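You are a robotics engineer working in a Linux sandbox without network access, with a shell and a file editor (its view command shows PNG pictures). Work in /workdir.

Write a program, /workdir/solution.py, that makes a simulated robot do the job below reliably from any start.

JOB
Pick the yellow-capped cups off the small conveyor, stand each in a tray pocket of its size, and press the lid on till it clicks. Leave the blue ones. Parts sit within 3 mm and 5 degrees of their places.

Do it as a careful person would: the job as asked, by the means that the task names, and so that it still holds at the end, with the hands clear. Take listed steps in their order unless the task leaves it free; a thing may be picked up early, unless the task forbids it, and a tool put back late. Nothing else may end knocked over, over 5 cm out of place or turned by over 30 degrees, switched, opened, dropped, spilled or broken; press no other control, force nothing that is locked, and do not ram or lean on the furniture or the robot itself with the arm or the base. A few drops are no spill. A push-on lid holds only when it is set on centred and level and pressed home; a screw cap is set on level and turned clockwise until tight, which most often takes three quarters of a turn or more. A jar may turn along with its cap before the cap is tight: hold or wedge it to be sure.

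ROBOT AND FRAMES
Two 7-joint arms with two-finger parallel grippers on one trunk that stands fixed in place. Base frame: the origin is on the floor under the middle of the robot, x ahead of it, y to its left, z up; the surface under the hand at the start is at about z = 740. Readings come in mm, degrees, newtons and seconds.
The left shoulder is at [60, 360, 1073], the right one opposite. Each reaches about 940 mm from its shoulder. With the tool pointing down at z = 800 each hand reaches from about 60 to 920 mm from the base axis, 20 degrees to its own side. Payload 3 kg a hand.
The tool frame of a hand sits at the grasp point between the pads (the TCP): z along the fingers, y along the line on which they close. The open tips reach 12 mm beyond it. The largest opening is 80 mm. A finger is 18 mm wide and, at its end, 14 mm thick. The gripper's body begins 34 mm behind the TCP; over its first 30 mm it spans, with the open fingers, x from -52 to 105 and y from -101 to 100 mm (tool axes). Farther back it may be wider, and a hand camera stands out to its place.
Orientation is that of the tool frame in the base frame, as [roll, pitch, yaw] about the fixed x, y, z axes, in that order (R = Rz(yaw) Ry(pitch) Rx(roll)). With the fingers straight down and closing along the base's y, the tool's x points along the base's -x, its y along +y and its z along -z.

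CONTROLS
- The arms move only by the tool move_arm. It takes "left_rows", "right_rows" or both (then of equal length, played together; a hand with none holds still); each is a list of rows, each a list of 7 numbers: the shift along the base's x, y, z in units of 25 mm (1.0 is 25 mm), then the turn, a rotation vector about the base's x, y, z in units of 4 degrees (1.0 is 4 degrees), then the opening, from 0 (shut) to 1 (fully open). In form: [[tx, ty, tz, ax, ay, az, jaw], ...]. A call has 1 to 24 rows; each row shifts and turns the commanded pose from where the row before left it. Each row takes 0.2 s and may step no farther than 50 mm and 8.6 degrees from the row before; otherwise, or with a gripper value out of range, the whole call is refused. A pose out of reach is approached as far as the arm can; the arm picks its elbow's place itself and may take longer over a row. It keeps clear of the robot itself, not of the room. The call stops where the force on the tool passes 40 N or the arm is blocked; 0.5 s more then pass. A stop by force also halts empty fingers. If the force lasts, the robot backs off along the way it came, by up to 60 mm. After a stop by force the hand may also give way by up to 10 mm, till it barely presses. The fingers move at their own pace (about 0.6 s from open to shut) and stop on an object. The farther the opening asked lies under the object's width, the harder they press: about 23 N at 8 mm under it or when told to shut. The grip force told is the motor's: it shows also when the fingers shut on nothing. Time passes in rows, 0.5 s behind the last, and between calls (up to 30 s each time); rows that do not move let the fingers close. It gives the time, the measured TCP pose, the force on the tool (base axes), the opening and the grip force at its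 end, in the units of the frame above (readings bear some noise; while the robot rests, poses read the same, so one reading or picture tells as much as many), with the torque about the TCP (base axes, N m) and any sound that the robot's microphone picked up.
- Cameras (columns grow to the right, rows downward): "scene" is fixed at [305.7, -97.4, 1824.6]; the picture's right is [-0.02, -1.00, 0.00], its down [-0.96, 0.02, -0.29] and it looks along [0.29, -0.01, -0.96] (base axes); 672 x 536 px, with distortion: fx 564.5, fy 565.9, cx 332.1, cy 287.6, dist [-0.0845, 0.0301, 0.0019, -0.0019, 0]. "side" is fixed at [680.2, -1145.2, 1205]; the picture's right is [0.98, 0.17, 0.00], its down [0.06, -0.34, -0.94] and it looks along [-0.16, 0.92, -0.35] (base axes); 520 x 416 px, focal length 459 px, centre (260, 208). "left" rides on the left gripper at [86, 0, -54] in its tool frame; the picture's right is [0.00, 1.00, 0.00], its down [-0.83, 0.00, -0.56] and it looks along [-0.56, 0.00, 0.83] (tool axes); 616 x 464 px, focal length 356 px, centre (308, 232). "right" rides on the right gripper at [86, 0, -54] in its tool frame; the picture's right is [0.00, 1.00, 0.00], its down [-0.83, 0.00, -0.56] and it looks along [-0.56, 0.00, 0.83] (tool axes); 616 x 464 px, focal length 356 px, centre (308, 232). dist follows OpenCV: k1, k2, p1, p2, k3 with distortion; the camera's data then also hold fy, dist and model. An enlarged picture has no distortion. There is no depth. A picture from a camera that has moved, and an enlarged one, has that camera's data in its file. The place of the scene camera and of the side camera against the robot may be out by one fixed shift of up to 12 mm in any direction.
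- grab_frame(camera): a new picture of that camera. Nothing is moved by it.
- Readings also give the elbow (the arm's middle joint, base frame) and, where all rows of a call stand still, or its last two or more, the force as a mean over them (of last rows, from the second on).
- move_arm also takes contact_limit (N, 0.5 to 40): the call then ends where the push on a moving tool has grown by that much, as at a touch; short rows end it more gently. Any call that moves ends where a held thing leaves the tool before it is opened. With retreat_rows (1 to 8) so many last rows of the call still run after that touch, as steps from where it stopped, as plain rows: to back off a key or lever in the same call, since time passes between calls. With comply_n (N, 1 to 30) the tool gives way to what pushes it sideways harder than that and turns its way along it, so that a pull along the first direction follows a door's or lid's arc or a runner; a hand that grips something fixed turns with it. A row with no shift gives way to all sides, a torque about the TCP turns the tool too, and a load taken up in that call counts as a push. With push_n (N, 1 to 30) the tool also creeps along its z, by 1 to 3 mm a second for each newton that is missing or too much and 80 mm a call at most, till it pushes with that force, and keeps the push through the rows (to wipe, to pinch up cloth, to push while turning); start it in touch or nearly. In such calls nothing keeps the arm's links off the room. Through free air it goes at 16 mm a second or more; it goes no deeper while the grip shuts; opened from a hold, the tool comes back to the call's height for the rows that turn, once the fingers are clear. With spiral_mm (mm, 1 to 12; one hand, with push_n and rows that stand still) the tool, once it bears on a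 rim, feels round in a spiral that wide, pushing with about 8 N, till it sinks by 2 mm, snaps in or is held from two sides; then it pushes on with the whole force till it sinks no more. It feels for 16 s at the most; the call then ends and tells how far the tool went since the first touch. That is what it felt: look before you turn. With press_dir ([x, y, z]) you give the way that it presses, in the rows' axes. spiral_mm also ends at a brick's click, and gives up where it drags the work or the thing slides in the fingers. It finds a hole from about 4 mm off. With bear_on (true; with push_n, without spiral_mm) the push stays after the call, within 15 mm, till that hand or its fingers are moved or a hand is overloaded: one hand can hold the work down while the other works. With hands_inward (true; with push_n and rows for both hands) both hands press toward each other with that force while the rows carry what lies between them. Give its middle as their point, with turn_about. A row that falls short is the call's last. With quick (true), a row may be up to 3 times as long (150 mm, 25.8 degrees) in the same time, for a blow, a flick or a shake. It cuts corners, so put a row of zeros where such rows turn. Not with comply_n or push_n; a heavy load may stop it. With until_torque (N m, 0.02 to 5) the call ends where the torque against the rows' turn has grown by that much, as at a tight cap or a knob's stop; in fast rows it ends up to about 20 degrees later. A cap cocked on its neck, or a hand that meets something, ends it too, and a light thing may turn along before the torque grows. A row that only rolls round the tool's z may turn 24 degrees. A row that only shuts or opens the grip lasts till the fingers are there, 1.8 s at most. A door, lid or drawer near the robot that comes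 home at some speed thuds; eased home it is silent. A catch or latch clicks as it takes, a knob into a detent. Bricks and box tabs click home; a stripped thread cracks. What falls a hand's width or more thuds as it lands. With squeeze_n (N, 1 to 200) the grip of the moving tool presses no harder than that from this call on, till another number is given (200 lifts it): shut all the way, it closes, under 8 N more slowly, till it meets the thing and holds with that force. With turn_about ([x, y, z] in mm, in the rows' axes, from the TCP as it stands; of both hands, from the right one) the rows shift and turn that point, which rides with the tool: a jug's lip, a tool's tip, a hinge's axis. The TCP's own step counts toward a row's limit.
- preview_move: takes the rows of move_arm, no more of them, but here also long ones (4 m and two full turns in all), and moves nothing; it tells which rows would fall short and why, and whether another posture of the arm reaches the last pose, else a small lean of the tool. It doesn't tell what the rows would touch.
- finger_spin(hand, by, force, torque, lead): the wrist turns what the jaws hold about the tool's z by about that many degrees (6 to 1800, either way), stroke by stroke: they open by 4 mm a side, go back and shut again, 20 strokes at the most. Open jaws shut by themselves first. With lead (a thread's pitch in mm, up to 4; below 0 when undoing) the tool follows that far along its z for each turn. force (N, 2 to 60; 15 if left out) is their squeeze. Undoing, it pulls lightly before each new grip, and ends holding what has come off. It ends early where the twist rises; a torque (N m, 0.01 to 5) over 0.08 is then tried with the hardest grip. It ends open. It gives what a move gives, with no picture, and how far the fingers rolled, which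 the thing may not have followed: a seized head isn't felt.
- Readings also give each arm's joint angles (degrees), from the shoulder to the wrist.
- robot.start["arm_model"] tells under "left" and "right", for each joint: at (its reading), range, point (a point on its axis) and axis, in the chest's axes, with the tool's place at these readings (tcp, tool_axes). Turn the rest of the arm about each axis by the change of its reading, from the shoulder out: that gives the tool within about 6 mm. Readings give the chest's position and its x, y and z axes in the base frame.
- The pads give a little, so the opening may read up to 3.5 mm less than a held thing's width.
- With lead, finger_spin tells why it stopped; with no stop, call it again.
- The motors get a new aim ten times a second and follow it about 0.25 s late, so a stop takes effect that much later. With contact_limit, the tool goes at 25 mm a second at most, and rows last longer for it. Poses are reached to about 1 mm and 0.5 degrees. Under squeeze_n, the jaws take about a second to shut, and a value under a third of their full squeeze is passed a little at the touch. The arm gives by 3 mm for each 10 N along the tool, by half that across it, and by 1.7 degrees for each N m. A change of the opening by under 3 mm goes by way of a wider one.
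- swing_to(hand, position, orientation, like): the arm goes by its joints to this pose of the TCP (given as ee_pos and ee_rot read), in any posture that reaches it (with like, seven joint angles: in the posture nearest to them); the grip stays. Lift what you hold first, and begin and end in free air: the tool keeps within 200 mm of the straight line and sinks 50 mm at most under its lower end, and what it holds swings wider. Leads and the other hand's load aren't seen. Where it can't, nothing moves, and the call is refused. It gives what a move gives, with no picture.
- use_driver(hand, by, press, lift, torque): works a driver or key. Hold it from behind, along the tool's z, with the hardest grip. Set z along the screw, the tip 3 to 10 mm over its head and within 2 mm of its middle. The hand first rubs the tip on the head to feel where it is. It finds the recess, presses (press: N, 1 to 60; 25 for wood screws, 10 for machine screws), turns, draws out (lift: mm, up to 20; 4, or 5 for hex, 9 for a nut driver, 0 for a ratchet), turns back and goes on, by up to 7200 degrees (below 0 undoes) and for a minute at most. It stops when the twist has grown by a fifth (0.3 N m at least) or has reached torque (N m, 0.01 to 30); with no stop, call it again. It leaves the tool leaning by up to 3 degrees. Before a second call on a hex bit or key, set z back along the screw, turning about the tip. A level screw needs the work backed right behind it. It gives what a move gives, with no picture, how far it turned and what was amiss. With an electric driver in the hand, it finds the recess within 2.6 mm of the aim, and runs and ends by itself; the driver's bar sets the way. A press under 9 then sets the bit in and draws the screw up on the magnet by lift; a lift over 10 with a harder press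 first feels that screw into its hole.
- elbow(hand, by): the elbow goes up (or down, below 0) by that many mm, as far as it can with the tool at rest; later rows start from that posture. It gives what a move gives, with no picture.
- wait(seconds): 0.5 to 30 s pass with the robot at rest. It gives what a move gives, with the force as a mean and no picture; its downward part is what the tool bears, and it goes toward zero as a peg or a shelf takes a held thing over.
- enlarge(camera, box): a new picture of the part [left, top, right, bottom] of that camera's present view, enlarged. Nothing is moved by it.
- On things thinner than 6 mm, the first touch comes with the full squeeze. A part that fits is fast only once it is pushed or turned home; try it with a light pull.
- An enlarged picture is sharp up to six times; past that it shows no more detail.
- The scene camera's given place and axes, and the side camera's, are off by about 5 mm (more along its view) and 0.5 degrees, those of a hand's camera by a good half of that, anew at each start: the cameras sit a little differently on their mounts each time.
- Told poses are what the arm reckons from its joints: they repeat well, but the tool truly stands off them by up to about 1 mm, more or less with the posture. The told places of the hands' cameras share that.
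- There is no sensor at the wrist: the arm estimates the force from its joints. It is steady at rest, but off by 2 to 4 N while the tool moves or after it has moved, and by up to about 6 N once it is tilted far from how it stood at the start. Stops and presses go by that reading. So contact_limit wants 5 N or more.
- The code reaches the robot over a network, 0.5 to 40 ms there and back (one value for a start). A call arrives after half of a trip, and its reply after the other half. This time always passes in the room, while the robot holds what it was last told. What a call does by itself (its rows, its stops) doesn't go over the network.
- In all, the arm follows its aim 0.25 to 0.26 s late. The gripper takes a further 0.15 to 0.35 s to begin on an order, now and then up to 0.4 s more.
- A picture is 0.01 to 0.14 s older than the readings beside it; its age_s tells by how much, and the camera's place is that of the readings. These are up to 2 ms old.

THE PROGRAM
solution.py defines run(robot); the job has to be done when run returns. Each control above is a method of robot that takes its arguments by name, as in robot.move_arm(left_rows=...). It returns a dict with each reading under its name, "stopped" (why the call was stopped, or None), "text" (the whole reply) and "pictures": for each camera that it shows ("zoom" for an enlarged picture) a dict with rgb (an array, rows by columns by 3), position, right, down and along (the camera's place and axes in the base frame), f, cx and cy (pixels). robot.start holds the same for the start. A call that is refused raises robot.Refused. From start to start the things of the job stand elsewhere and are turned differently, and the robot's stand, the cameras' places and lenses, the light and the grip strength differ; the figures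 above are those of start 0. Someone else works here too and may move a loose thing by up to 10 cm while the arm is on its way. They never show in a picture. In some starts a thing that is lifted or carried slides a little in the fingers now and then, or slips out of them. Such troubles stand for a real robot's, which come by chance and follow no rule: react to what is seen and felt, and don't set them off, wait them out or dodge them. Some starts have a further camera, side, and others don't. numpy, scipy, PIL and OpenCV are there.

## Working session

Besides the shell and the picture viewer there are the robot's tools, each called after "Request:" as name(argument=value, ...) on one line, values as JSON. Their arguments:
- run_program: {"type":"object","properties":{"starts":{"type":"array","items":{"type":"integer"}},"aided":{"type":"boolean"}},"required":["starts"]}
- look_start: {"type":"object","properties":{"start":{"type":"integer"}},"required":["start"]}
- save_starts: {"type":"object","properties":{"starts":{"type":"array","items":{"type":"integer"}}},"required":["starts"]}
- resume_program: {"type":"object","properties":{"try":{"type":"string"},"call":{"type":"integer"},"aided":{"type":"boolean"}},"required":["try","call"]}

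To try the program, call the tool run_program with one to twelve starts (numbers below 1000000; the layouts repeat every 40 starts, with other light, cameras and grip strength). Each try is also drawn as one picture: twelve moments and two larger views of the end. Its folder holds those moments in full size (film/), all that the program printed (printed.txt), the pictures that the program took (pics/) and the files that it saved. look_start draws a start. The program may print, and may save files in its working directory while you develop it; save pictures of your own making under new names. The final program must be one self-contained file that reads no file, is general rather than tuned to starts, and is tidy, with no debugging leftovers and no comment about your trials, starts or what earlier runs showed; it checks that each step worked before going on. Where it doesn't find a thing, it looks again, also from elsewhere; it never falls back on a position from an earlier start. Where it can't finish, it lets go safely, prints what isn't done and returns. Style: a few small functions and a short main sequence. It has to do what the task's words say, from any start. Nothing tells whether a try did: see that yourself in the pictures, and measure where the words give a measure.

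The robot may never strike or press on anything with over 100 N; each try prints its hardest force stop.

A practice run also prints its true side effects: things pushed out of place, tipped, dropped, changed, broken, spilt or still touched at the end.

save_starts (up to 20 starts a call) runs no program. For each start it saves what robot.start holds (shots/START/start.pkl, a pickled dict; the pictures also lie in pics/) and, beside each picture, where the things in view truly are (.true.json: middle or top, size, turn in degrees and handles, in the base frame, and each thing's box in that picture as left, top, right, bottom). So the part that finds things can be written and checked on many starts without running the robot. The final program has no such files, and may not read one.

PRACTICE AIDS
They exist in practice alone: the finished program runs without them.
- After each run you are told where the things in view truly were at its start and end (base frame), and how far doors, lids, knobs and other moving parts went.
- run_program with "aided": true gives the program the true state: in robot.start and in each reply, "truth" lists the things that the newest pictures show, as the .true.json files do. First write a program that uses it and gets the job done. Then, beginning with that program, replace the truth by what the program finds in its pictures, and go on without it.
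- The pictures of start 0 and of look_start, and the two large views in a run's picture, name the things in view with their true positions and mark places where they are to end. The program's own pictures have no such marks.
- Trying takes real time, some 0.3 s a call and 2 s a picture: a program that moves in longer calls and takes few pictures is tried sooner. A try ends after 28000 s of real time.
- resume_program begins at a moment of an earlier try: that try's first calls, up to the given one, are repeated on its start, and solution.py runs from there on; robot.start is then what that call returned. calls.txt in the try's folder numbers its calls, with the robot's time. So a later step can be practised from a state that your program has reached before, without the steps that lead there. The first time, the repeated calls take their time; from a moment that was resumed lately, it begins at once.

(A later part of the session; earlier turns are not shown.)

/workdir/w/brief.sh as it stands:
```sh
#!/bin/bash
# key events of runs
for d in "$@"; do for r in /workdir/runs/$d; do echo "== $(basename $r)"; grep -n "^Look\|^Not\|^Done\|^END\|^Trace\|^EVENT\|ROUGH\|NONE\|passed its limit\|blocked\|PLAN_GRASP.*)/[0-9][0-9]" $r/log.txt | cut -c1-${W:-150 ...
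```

Request:
run_program(starts=[48,49,50,51,52,53,54,55,56,57,58,60], aided=true)

```text
start 48: the program ran to its end; ended at 447 s after 274 calls; force stops 0; side effects: none; picture: runs/024_start48/film.png
truly, at the start (base frame, mm): large yellow-capped cup middle [721.0, 176.0, 828.0], turned -99.0 degrees; large yellow-capped cup middle [729.0, -290.0, 828.0], turned -53.0 degrees; medium yellow-capped cup middle [754.0, 104.0, 823.0], turned -12.0 degrees; medium yellow-capped cup middle [740.0, -108.0, 823.0], turned 13.0 degrees; medium yellow-capped cup middle [759.0, -225.0, 823.0], turned 58.0 degrees; medium yellow-capped cup middle [732.0, -483.0, 823.0], turned -74.0 degrees; small yellow-capped cup middle [699.0, -214.0, 821.0], turned 55.0 degrees; small yellow-capped cup middle [790.0, -510.0, 821.0], turned -17.0 degrees; clear lid middle [538.0, 163.0, 783.0], turned -113.0 degrees; medium blue-capped cup middle [749.0, 30.0, 823.0], turned -90.0 degrees; small blue-capped cup middle [747.0, -165.0, 819.0], turned -70.0 degrees; large blue-capped cup middle [757.0, -360.0, 828.0], turned -50.0 degrees; black pocket tray middle [565.0, -170.0, 749.0], turned -90.0 degrees; cup kit leaflet middle [935.0, -258.0, 873.0], turned -92.0 degrees
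truly, at the end (base frame, mm): large yellow-capped cup middle [541.0, -80.0, 776.0], turned -63.0 degrees; large yellow-capped cup middle [601.0, -81.0, 776.0], turned -53.0 degrees; medium yellow-capped cup middle [541.0, -200.0, 771.0], turned -11.0 degrees; medium yellow-capped cup middle [600.0, -200.0, 771.0], turned -10.0 degrees; medium yellow-capped cup middle [601.0, -143.0, 771.0], turned 28.0 degrees; medium yellow-capped cup middle [541.0, -143.0, 771.0], turned -38.0 degrees; small yellow-capped cup middle [541.0, -256.0, 767.0], turned 61.0 degrees; small yellow-capped cup middle [600.0, -257.0, 767.0], turned 17.0 degrees; clear lid middle [566.0, -169.0, 789.0], turned -90.0 degrees; scrap tray middle [570.0, -860.0, 757.0], turned -90.0 degrees
Done: the cups are packed and the lid has clicked.
END t 447.3 calls 274 pics 55

start 49: the program ran to its end; ended at 387 s after 212 calls; force stops 0; side effects: none; picture: runs/024_start49/film.png
truly, at the start (base frame, mm): large yellow-capped cup middle [733.0, 162.0, 828.0], turned -58.0 degrees; large yellow-capped cup middle [729.0, -290.0, 828.0], turned -53.0 degrees; medium yellow-capped cup middle [753.0, 95.0, 823.0], turned -87.0 degrees; medium yellow-capped cup middle [772.0, -89.0, 823.0], turned 143.0 degrees; medium yellow-capped cup middle [759.0, -225.0, 823.0], turned 58.0 degrees; medium yellow-capped cup middle [736.0, -432.0, 823.0], turned 89.0 degrees; small yellow-capped cup middle [719.0, -31.0, 819.0], turned -178.0 degrees; small yellow-capped cup middle [703.0, -530.0, 821.0], turned 112.0 degrees; clear lid middle [505.0, 139.0, 783.0], turned 68.0 degrees; black pocket tray middle [565.0, -170.0, 749.0], turned -90.0 degrees; medium blue-capped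 cup middle [749.0, 30.0, 823.0], turned -90.0 degrees; small blue-capped cup middle [747.0, -165.0, 819.0], turned -70.0 degrees; large blue-capped cup middle [757.0, -360.0, 828.0], turned -50.0 degrees
truly, at the end (base frame, mm): large yellow-capped cup middle [539.0, -81.0, 776.0], turned -43.0 degrees; large yellow-capped cup middle [598.0, -82.0, 776.0], turned -53.0 degrees; medium yellow-capped cup middle [539.0, -201.0, 771.0], turned -115.0 degrees; medium yellow-capped cup middle [598.0, -202.0, 771.0], turned 146.0 degrees; medium yellow-capped cup middle [599.0, -144.0, 771.0], turned 28.0 degrees; medium yellow-capped cup middle [539.0, -142.0, 771.0], turned 119.0 degrees; small yellow-capped cup middle [597.0, -256.0, 767.0], turned -171.0 degrees; small yellow-capped cup middle [539.0, -257.0, 767.0], turned 157.0 degrees; clear lid middle [564.0, -169.0, 789.0], turned 90.0 degrees; scrap tray middle [570.0, -860.0, 757.0], turned -90.0 degrees
Done: the cups are packed and the lid has clicked.
END t 387.3 calls 212 pics 43

start 50: the program ran to its end; ended at 384 s after 218 calls; force stops 0; side effects: none; picture: runs/024_start50/film.png
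truly, at the start (base frame, mm): large yellow-capped cup middle [729.0, 158.0, 828.0], turned -157.0 degrees; large yellow-capped cup middle [729.0, -290.0, 828.0], turned -53.0 degrees; medium yellow-capped cup middle [746.0, 92.0, 823.0], turned -177.0 degrees; medium yellow-capped cup middle [781.0, -104.0, 825.0], turned 14.0 degrees; medium yellow-capped cup middle [741.0, -223.0, 823.0], turned 63.0 degrees; medium yellow-capped cup middle [775.0, -442.0, 823.0], turned 166.0 degrees; small yellow-capped cup middle [801.0, 54.0, 822.0], turned 2.0 degrees; small yellow-capped cup middle [715.0, -454.0, 819.0], turned -86.0 degrees; clear lid middle [491.0, 153.0, 783.0], turned 42.0 degrees; large blue-capped cup middle [757.0, -360.0, 828.0], turned -50.0 degrees; black pocket tray middle [565.0, -170.0, 749.0], turned -90.0 degrees; small blue-capped cup middle [747.0, -165.0, 819.0], turned -70.0 degrees; medium blue-capped cup middle [749.0, 30.0, 823.0], turned -90.0 degrees
truly, at the end (base frame, mm): large yellow-capped cup middle [600.0, -81.0, 776.0], turned -136.0 degrees; large yellow-capped cup middle [541.0, -81.0, 776.0], turned -54.0 degrees; medium yellow-capped cup middle [541.0, -200.0, 771.0], turned -168.0 degrees; medium yellow-capped cup middle [601.0, -201.0, 771.0], turned 15.0 degrees; medium yellow-capped cup middle [541.0, -143.0, 771.0], turned 108.0 degrees; medium yellow-capped cup middle [600.0, -142.0, 771.0], turned 164.0 degrees; small yellow-capped cup middle [541.0, -257.0, 767.0], turned -23.0 degrees; small yellow-capped cup middle [601.0, -256.0, 767.0], turned -85.0 degrees; clear lid middle [566.0, -169.0, 789.0], turned 90.0 degrees; scrap tray middle [570.0, -860.0, 757.0], turned -90.0 degrees
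Done: the cups are packed and the lid has clicked.
END t 383.6 calls 218 pics 45

start 51: the program ran to its end; ended at 369 s after 212 calls; force stops 0; side effects: none; picture: runs/024_start51/film.png
truly, at the start (base frame, mm): large yellow-capped cup middle [803.0, 129.0, 828.0], turned -92.0 degrees; large yellow-capped cup middle [779.0, -340.0, 828.0], turned -53.0 degrees; medium yellow-capped cup middle [787.0, 64.0, 823.0], turned 137.0 degrees; medium yellow-capped cup middle [792.0, -82.0, 823.0], turned 22.0 degrees; medium yellow-capped cup middle [809.0, -275.0, 823.0], turned 58.0 degrees; medium yellow-capped cup middle [762.0, -559.0, 823.0], turned 59.0 degrees; small yellow-capped cup middle [796.0, -154.0, 819.0], turned 130.0 degrees; small yellow-capped cup middle [847.0, -538.0, 822.0], turned -149.0 degrees; clear lid middle [566.0, 129.0, 783.0], turned -121.0 degrees; medium blue-capped cup middle [799.0, -20.0, 823.0], turned -90.0 degrees
truly, at the end (base frame, mm): large yellow-capped cup middle [648.0, -131.0, 776.0], turned -152.0 degrees; large yellow-capped cup middle [588.0, -132.0, 776.0], turned -58.0 degrees; medium yellow-capped cup middle [588.0, -194.0, 771.0], turned 72.0 degrees; medium yellow-capped cup middle [647.0, -251.0, 771.0], turned 28.0 degrees; medium yellow-capped cup middle [647.0, -194.0, 771.0], turned 31.0 degrees; medium yellow-capped cup middle [589.0, -252.0, 771.0], turned 49.0 degrees; small yellow-capped cup middle [647.0, -306.0, 767.0], turned 133.0 degrees; small yellow-capped cup middle [589.0, -307.0, 767.0], turned 175.0 degrees; clear lid middle [614.0, -219.0, 789.0], turned -90.0 degrees
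Done: the cups are packed and the lid has clicked.
END t 368.8 calls 212 pics 43

start 52: the program ran to its end; ended at 448 s after 266 calls; force stops 0; side effects: none; picture: runs/024_start52/film.png
truly, at the start (base frame, mm): large yellow-capped cup middle [733.0, 117.0, 828.0], turned 167.0 degrees; large yellow-capped cup middle [765.0, -339.0, 828.0], turned 97.0 degrees; medium yellow-capped cup middle [756.0, 56.0, 823.0], turned 170.0 degrees; medium yellow-capped cup middle [699.0, -231.0, 826.0], turned -86.0 degrees; medium yellow-capped cup middle [759.0, -275.0, 823.0], turned 58.0 degrees; medium yellow-capped cup middle [736.0, -504.0, 823.0], turned 133.0 degrees; small yellow-capped cup middle [772.0, -150.0, 819.0], turned 131.0 degrees; small yellow-capped cup middle [828.0, -577.0, 819.0], turned 157.0 degrees; clear lid middle [457.0, 120.0, 783.0], turned -154.0 degrees; small blue-capped cup middle [747.0, -215.0, 819.0], turned -70.0 degrees; large blue-capped cup middle [757.0, -410.0, 828.0], turned -50.0 degrees; black pocket tray middle [565.0, -220.0, 749.0], turned -90.0 degrees; medium blue-capped cup middle [749.0, -20.0, 823.0], turned -90.0 degrees; cup kit leaflet middle [952.0, -218.0, 873.0], turned -93.0 degrees
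truly, at the end (base frame, mm): large yellow-capped cup middle [599.0, -134.0, 776.0], turned -58.0 degrees; large yellow-capped cup middle [540.0, -133.0, 776.0], turned 93.0 degrees; medium yellow-capped cup middle [599.0, -196.0, 771.0], turned 105.0 degrees; medium yellow-capped cup middle [541.0, -253.0, 771.0], turned -78.0 degrees; medium yellow-capped cup middle [541.0, -196.0, 771.0], turned 102.0 degrees; medium yellow-capped cup middle [600.0, -253.0, 771.0], turned 139.0 degrees; small yellow-capped cup middle [600.0, -308.0, 767.0], turned 155.0 degrees; small yellow-capped cup middle [541.0, -310.0, 767.0], turned -173.0 degrees; clear lid middle [566.0, -221.0, 789.0], turned -90.0 degrees
Done: the cups are packed and the lid has clicked.
END t 448.3 calls 266 pics 52

start 53: the program ran to its end; ended at 371 s after 227 calls; force stops 0; side effects: none; picture: runs/024_start53/film.png
truly, at the start (base frame, mm): large yellow-capped cup middle [795.0, 124.0, 828.0], turned -96.0 degrees; large yellow-capped cup middle [779.0, -340.0, 828.0], turned -53.0 degrees; medium yellow-capped cup middle [773.0, 50.0, 823.0], turned 30.0 degrees; medium yellow-capped cup middle [792.0, -85.0, 823.0], turned -56.0 degrees; medium yellow-capped cup middle [809.0, -275.0, 823.0], turned 58.0 degrees; medium yellow-capped cup middle [788.0, -578.0, 823.0], turned 59.0 degrees; small yellow-capped cup middle [790.0, -162.0, 819.0], turned 118.0 degrees; small yellow-capped cup middle [812.0, -517.0, 819.0], turned 176.0 degrees; clear lid middle [503.0, 96.0, 783.0], turned -159.0 degrees; black pocket tray middle [615.0, -220.0, 749.0], turned -90.0 degrees; small blue-capped cup middle [797.0, -215.0, 819.0], turned -70.0 degrees; large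 blue-capped cup middle [807.0, -410.0, 828.0], turned -50.0 degrees; medium blue-capped cup middle [799.0, -20.0, 823.0], turned -90.0 degrees
truly, at the end (base frame, mm): large yellow-capped cup middle [649.0, -131.0, 776.0], turned -33.0 degrees; large yellow-capped cup middle [591.0, -131.0, 776.0], turned -49.0 degrees; medium yellow-capped cup middle [591.0, -192.0, 771.0], turned -44.0 degrees; medium yellow-capped cup middle [651.0, -251.0, 771.0], turned -51.0 degrees; medium yellow-capped cup middle [590.0, -250.0, 771.0], turned 28.0 degrees; medium yellow-capped cup middle [650.0, -192.0, 771.0], turned 29.0 degrees; small yellow-capped cup middle [651.0, -306.0, 767.0], turned 89.0 degrees; small yellow-capped cup middle [590.0, -306.0, 767.0], turned 166.0 degrees; clear lid middle [616.0, -219.0, 789.0], turned -90.0 degrees
Done: the cups are packed and the lid has clicked.
END t 371.3 calls 227 pics 49

start 54: the program ran to its end; ended at 383 s after 222 calls; force stops 0; side effects: none; picture: runs/024_start54/film.png
truly, at the start (base frame, mm): large yellow-capped cup middle [756.0, 273.0, 828.0], turned -98.0 degrees; large yellow-capped cup middle [755.0, -187.0, 828.0], turned 104.0 degrees; medium yellow-capped cup middle [749.0, 200.0, 823.0], turned -24.0 degrees; medium yellow-capped cup middle [770.0, 70.0, 823.0], turned -169.0 degrees; medium yellow-capped cup middle [773.0, -117.0, 823.0], turned 176.0 degrees; medium yellow-capped cup middle [700.0, -345.0, 826.0], turned 96.0 degrees; small yellow-capped cup middle [718.0, -6.0, 819.0], turned 170.0 degrees; small yellow-capped cup middle [761.0, -377.0, 819.0], turned 60.0 degrees; clear lid middle [519.0, 249.0, 783.0], turned 70.0 degrees; small blue-capped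 cup middle [747.0, -65.0, 819.0], turned -70.0 degrees; large blue-capped cup middle [757.0, -260.0, 828.0], turned -50.0 degrees; black pocket tray middle [565.0, -70.0, 749.0], turned -90.0 degrees; medium blue-capped cup middle [749.0, 130.0, 823.0], turned -90.0 degrees; cup kit leaflet middle [938.0, -140.0, 873.0], turned -88.0 degrees
truly, at the end (base frame, mm): large yellow-capped cup middle [541.0, 17.0, 776.0], turned -113.0 degrees; large yellow-capped cup middle [599.0, 18.0, 776.0], turned 105.0 degrees; medium yellow-capped cup middle [541.0, -103.0, 771.0], turned -24.0 degrees; medium yellow-capped cup middle [600.0, -102.0, 771.0], turned -167.0 degrees; medium yellow-capped cup middle [540.0, -46.0, 771.0], turned -140.0 degrees; medium yellow-capped cup middle [599.0, -45.0, 771.0], turned 65.0 degrees; small yellow-capped cup middle [600.0, -160.0, 767.0], turned 167.0 degrees; small yellow-capped cup middle [540.0, -158.0, 767.0], turned 59.0 degrees; clear lid middle [566.0, -71.0, 789.0], turned 90.0 degrees; scrap tray middle [570.0, -760.0, 757.0], turned -90.0 degrees
Done: the cups are packed and the lid has clicked.
END t 383.3 calls 222 pics 47

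start 55: the program ran to its end; ended at 321 s after 207 calls; force stops 0; side effects: none; picture: runs/024_start55/film.png
truly, at the start (base frame, mm): large yellow-capped cup middle [769.0, 112.0, 828.0], turned -100.0 degrees; large yellow-capped cup middle [729.0, -290.0, 828.0], turned -53.0 degrees; medium yellow-capped cup middle [705.0, 103.0, 825.0], turned 84.0 degrees; medium yellow-capped cup middle [740.0, -56.0, 823.0], turned 120.0 degrees; medium yellow-capped cup middle [748.0, -225.0, 823.0], turned 62.0 degrees; medium yellow-capped cup middle [782.0, -459.0, 825.0], turned -169.0 degrees; small yellow-capped cup middle [759.0, -114.0, 819.0], turned 7.0 degrees; small yellow-capped cup middle [725.0, -508.0, 819.0], turned -56.0 degrees; clear lid middle [456.0, 90.0, 783.0], turned 4.0 degrees; medium blue-capped cup middle [749.0, 30.0, 823.0], turned -90.0 degrees; scrap tray middle [570.0, -860.0, 757.0], turned -90.0 degrees; small blue-capped cup middle [747.0, -165.0, 819.0], turned -70.0 degrees; black pocket tray middle [565.0, -170.0, 749.0], turned -90.0 degrees
truly, at the end (base frame, mm): large yellow-capped cup middle [541.0, -84.0, 776.0], turned -100.0 degrees; large yellow-capped cup middle [599.0, -83.0, 776.0], turned -53.0 degrees; medium yellow-capped cup middle [540.0, -204.0, 771.0], turned 84.0 degrees; medium yellow-capped cup middle [601.0, -203.0, 771.0], turned 121.0 degrees; medium yellow-capped cup middle [540.0, -145.0, 771.0], turned 107.0 degrees; medium yellow-capped cup middle [600.0, -145.0, 771.0], turned 172.0 degrees; small yellow-capped cup middle [541.0, -259.0, 767.0], turned 17.0 degrees; small yellow-capped cup middle [601.0, -260.0, 767.0], turned -56.0 degrees; clear lid middle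 [566.0, -171.0, 789.0], turned 90.0 degrees; scrap tray middle [570.0, -860.0, 757.0], turned -90.0 degrees
Done: the cups are packed and the lid has clicked.
END t 321.2 calls 207 pics 43

start 56: the program ran to its end; ended at 439 s after 256 calls; force stops 0; side effects: none; picture: runs/024_start56/film.png
truly, at the start (base frame, mm): large yellow-capped cup middle [777.0, 128.0, 828.0], turned 46.0 degrees; large yellow-capped cup middle [779.0, -340.0, 828.0], turned -53.0 degrees; medium yellow-capped cup middle [785.0, 44.0, 823.0], turned -175.0 degrees; medium yellow-capped cup middle [816.0, -141.0, 823.0], turned -149.0 degrees; medium yellow-capped cup middle [809.0, -275.0, 823.0], turned 58.0 degrees; medium yellow-capped cup middle [786.0, -505.0, 823.0], turned 167.0 degrees; small yellow-capped cup middle [742.0, -222.0, 822.0], turned 56.0 degrees; small yellow-capped cup middle [823.0, -561.0, 819.0], turned -113.0 degrees; clear lid middle [556.0, 181.0, 783.0], turned 167.0 degrees; medium blue-capped cup middle [799.0, -20.0, 823.0], turned -90.0 degrees; black pocket tray middle [615.0, -220.0, 749.0], turned -90.0 degrees; small blue-capped cup middle [797.0, -215.0, 819.0], turned -70.0 degrees; large blue-capped cup middle [807.0, -410.0, 828.0], turned -50.0 degrees
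truly, at the end (base frame, mm): large yellow-capped cup middle [648.0, -131.0, 776.0], turned 97.0 degrees; large yellow-capped cup middle [588.0, -132.0, 776.0], turned -57.0 degrees; medium yellow-capped cup middle [588.0, -193.0, 771.0], turned 119.0 degrees; medium yellow-capped cup middle [648.0, -193.0, 771.0], turned 159.0 degrees; medium yellow-capped cup middle [589.0, -251.0, 771.0], turned 88.0 degrees; medium yellow-capped cup middle [647.0, -252.0, 771.0], turned 167.0 degrees; small yellow-capped cup middle [589.0, -306.0, 767.0], turned 87.0 degrees; small yellow-capped cup middle [647.0, -306.0, 767.0], turned -128.0 degrees; clear lid middle [614.0, -219.0, 789.0], turned 90.0 degrees
Done: the cups are packed and the lid has clicked.
END t 439.0 calls 256 pics 50

start 57: the program ran to its end; ended at 331 s after 207 calls; force stops 0; side effects: none; picture: runs/024_start57/film.png
truly, at the start (base frame, mm): large yellow-capped cup middle [749.0, 150.0, 828.0], turned -85.0 degrees; large yellow-capped cup middle [764.0, -260.0, 828.0], turned -50.0 degrees; medium yellow-capped cup middle [722.0, 92.0, 823.0], turned 83.0 degrees; medium yellow-capped cup middle [745.0, -33.0, 823.0], turned -17.0 degrees; medium yellow-capped cup middle [770.0, -93.0, 823.0], turned 171.0 degrees; medium yellow-capped cup middle [764.0, -440.0, 823.0], turned 133.0 degrees; small yellow-capped cup middle [714.0, -104.0, 819.0], turned 54.0 degrees; small yellow-capped cup middle [704.0, -432.0, 820.0], turned -45.0 degrees; clear lid middle [499.0, 192.0, 783.0], turned 70.0 degrees; small blue-capped cup middle [747.0, -165.0, 819.0], turned -70.0 degrees; large blue-capped cup middle [757.0, -360.0, 828.0], turned -50.0 degrees; medium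 blue-capped cup middle [749.0, 30.0, 823.0], turned -90.0 degrees; black pocket tray middle [565.0, -170.0, 749.0], turned -90.0 degrees; cup kit leaflet middle [945.0, -159.0, 873.0], turned -86.0 degrees
truly, at the end (base frame, mm): large yellow-capped cup middle [540.0, -83.0, 776.0], turned -96.0 degrees; large yellow-capped cup middle [600.0, -83.0, 776.0], turned -49.0 degrees; medium yellow-capped cup middle [541.0, -203.0, 771.0], turned 83.0 degrees; medium yellow-capped cup middle [600.0, -202.0, 771.0], turned -22.0 degrees; medium yellow-capped cup middle [600.0, -145.0, 771.0], turned 141.0 degrees; medium yellow-capped cup middle [540.0, -146.0, 771.0], turned -142.0 degrees; small yellow-capped cup middle [540.0, -260.0, 767.0], turned 44.0 degrees; small yellow-capped cup middle [601.0, -259.0, 767.0], turned -44.0 degrees; clear lid middle [566.0, -171.0, 789.0], turned 90.0 degrees; scrap tray middle [570.0, -860.0, 757.0], turned -90.0 degrees
Done: the cups are packed and the lid has clicked.
END t 331.0 calls 207 pics 43

start 58: the program ran to its end; ended at 341 s after 212 calls; force stops 0; side effects: none; picture: runs/024_start58/film.png
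truly, at the start (base frame, mm): large yellow-capped cup middle [821.0, 119.0, 828.0], turned -85.0 degrees; large yellow-capped cup middle [818.0, -558.0, 828.0], turned 94.0 degrees; medium yellow-capped cup middle [750.0, 136.0, 826.0], turned -49.0 degrees; medium yellow-capped cup middle [783.0, -80.0, 823.0], turned 128.0 degrees; medium yellow-capped cup middle [804.0, -295.0, 823.0], turned 29.0 degrees; medium yellow-capped cup middle [770.0, -478.0, 823.0], turned 98.0 degrees; small yellow-capped cup middle [797.0, -148.0, 819.0], turned 118.0 degrees; small yellow-capped cup middle [753.0, -561.0, 821.0], turned -61.0 degrees; clear lid middle [481.0, 51.0, 783.0], turned -163.0 degrees; medium blue-capped cup middle [799.0, -20.0, 823.0], turned -90.0 degrees
truly, at the end (base frame, mm): large yellow-capped cup middle [651.0, -133.0, 776.0], turned -66.0 degrees; large yellow-capped cup middle [592.0, -133.0, 776.0], turned 100.0 degrees; medium yellow-capped cup middle [591.0, -195.0, 771.0], turned -46.0 degrees; medium yellow-capped cup middle [651.0, -254.0, 771.0], turned 134.0 degrees; medium yellow-capped cup middle [650.0, -196.0, 771.0], turned 20.0 degrees; medium yellow-capped cup middle [590.0, -254.0, 771.0], turned 114.0 degrees; small yellow-capped cup middle [591.0, -310.0, 767.0], turned 119.0 degrees; small yellow-capped cup middle [651.0, -311.0, 767.0], turned -60.0 degrees; clear lid middle [616.0, -222.0, 789.0], turned -90.0 degrees
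Done: the cups are packed and the lid has clicked.
END t 341.4 calls 212 pics 43

start 60: the program ran to its end; ended at 351 s after 206 calls; force stops 0; side effects: none; picture: runs/024_start60/film.png
truly, at the start (base frame, mm): large yellow-capped cup middle [714.0, 46.0, 830.0], turned 41.0 degrees; large yellow-capped cup middle [755.0, -385.0, 828.0], turned -95.0 degrees; medium yellow-capped cup middle [781.0, 12.0, 825.0], turned -148.0 degrees; medium yellow-capped cup middle [731.0, -134.0, 823.0], turned 32.0 degrees; medium yellow-capped cup middle [753.0, -322.0, 823.0], turned -21.0 degrees; medium yellow-capped cup middle [725.0, -540.0, 823.0], turned -175.0 degrees; small yellow-capped cup middle [722.0, -196.0, 819.0], turned 148.0 degrees; small yellow-capped cup middle [705.0, -632.0, 820.0], turned 50.0 degrees; clear lid middle [507.0, 100.0, 783.0], turned -63.0 degrees; black pocket tray middle [565.0, -270.0, 749.0], turned -90.0 degrees; small blue-capped cup middle [747.0, -265.0, 819.0], turned -70.0 degrees; large blue-capped cup middle [757.0, -460.0, 828.0], turned -50.0 degrees; medium blue-capped cup middle [749.0, -70.0, 823.0], turned -90.0 degrees; cup kit leaflet middle [952.0, -339.0, 873.0], turned -88.0 degrees
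truly, at the end (base frame, mm): large yellow-capped cup middle [599.0, -181.0, 776.0], turned 35.0 degrees; large yellow-capped cup middle [539.0, -181.0, 776.0], turned -101.0 degrees; medium yellow-capped cup middle [598.0, -242.0, 771.0], turned 150.0 degrees; medium yellow-capped cup middle [539.0, -243.0, 771.0], turned 91.0 degrees; medium yellow-capped cup middle [598.0, -301.0, 771.0], turned -19.0 degrees; medium yellow-capped cup middle [539.0, -301.0, 771.0], turned -169.0 degrees; small yellow-capped cup middle [599.0, -357.0, 767.0], turned 117.0 degrees; small yellow-capped cup middle [539.0, -357.0, 767.0], turned 6.0 degrees; clear lid middle [564.0, -269.0, 789.0], turned -90.0 degrees
Done: the cups are packed and the lid has clicked.
END t 351.3 calls 206 pics 41
```

```bash
cd /workdir; cp w/sol.py w/sol_v4.py; W=135 w/brief.sh '024*' | grep -v "PLAN_GRASP.*lean 0\|Done\|END"
```

```text
== 024_start48
123:EVENT slide small yellow-capped cup [-96.1 -15.2  72.3] tilt 11 t 183.4
125:Looking again: what the hand held has slipped out.
134:PLAN_GRASP y36(649,-118,760)/89 az -177 right yaw 3 lean -65 at [0.2 0.  6.8] op 40 [true medium y d=[1.6 1.4 0.4] tilt 82 yaw 72.0
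138:PLAN_GRASP y36(647,-118,762)/85 az -177 right yaw -0 lean -60 at [ 0.7 -0.   7.5] op 40 [true medium y d=[-0.8  0.6  1.9] tilt 82 y
163:EVENT slide medium yellow-capped cup [-75.5  60.3 126.9] tilt 0 t 242.2
165:Looking again: what the hand held has slipped out.
244:EVENT slide small yellow-capped cup [ 0.2 -0.5  3.8] tilt 1 t 345.0
284:EVENT slide clear lid [ 1.2 -2.  58.3] tilt 0 t 408.6
286:Looking again: what the hand held has slipped out.
== 024_start49
== 024_start50
== 024_start51
== 024_start52
77:EVENT slide large yellow-capped cup [ 52.2 -29.1 113.2] tilt 0 t 117.8
79:Looking again: what the hand held has slipped out.
94:PLAN_GRASP y44(585,-41,759)/102 az -84 right yaw 96 lean -80 at [-1.1  0.   5.4] op 46 [true large ye d=[ 1.4 -1.4 -0.1] tilt 97 yaw
98:PLAN_GRASP y44(584,-42,759)/98 az -86 right yaw 95 lean -75 at [-0.7  0.   6.3] op 46 [true large ye d=[ 0.3 -1.9 -0.6] tilt 97 yaw 
103:EVENT slide large yellow-capped cup [ 20.8  13.  116.8] tilt 0 t 153.5
105:Looking again: what the hand held has slipped out.
114:PLAN_GRASP y44(605,-38,759)/102 az -89 right yaw 91 lean -85 at [-1.3  0.   5.9] op 46 [true large ye d=[-0.  -0.  -0.2] tilt 97 ya
118:PLAN_GRASP y44(605,-39,759)/98 az -92 right yaw 89 lean -80 at [-1.1  0.   6.6] op 46 [true large ye d=[-0.  -1.5 -0.5] tilt 97 yaw
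125:EVENT moved large yellow-capped cup [407.0, -341.0, 773.0] [404.0, -338.0, 766.0] tilt 0 t 187.7
== 024_start53
56:Looking again: a cup is not as it was seen before.
== 024_start54
47:Looking again: a cup is not as it was seen before.
== 024_start55
== 024_start56
125:Looking again: the grip did not hold.
210:EVENT slide small yellow-capped cup [0.8 0.3 6.7] tilt 0 t 301.6
212:EVENT slide small yellow-capped cup [-1.   0.2 -4.4] tilt 0 t 318.9
== 024_start57
== 024_start58
== 024_start60
```

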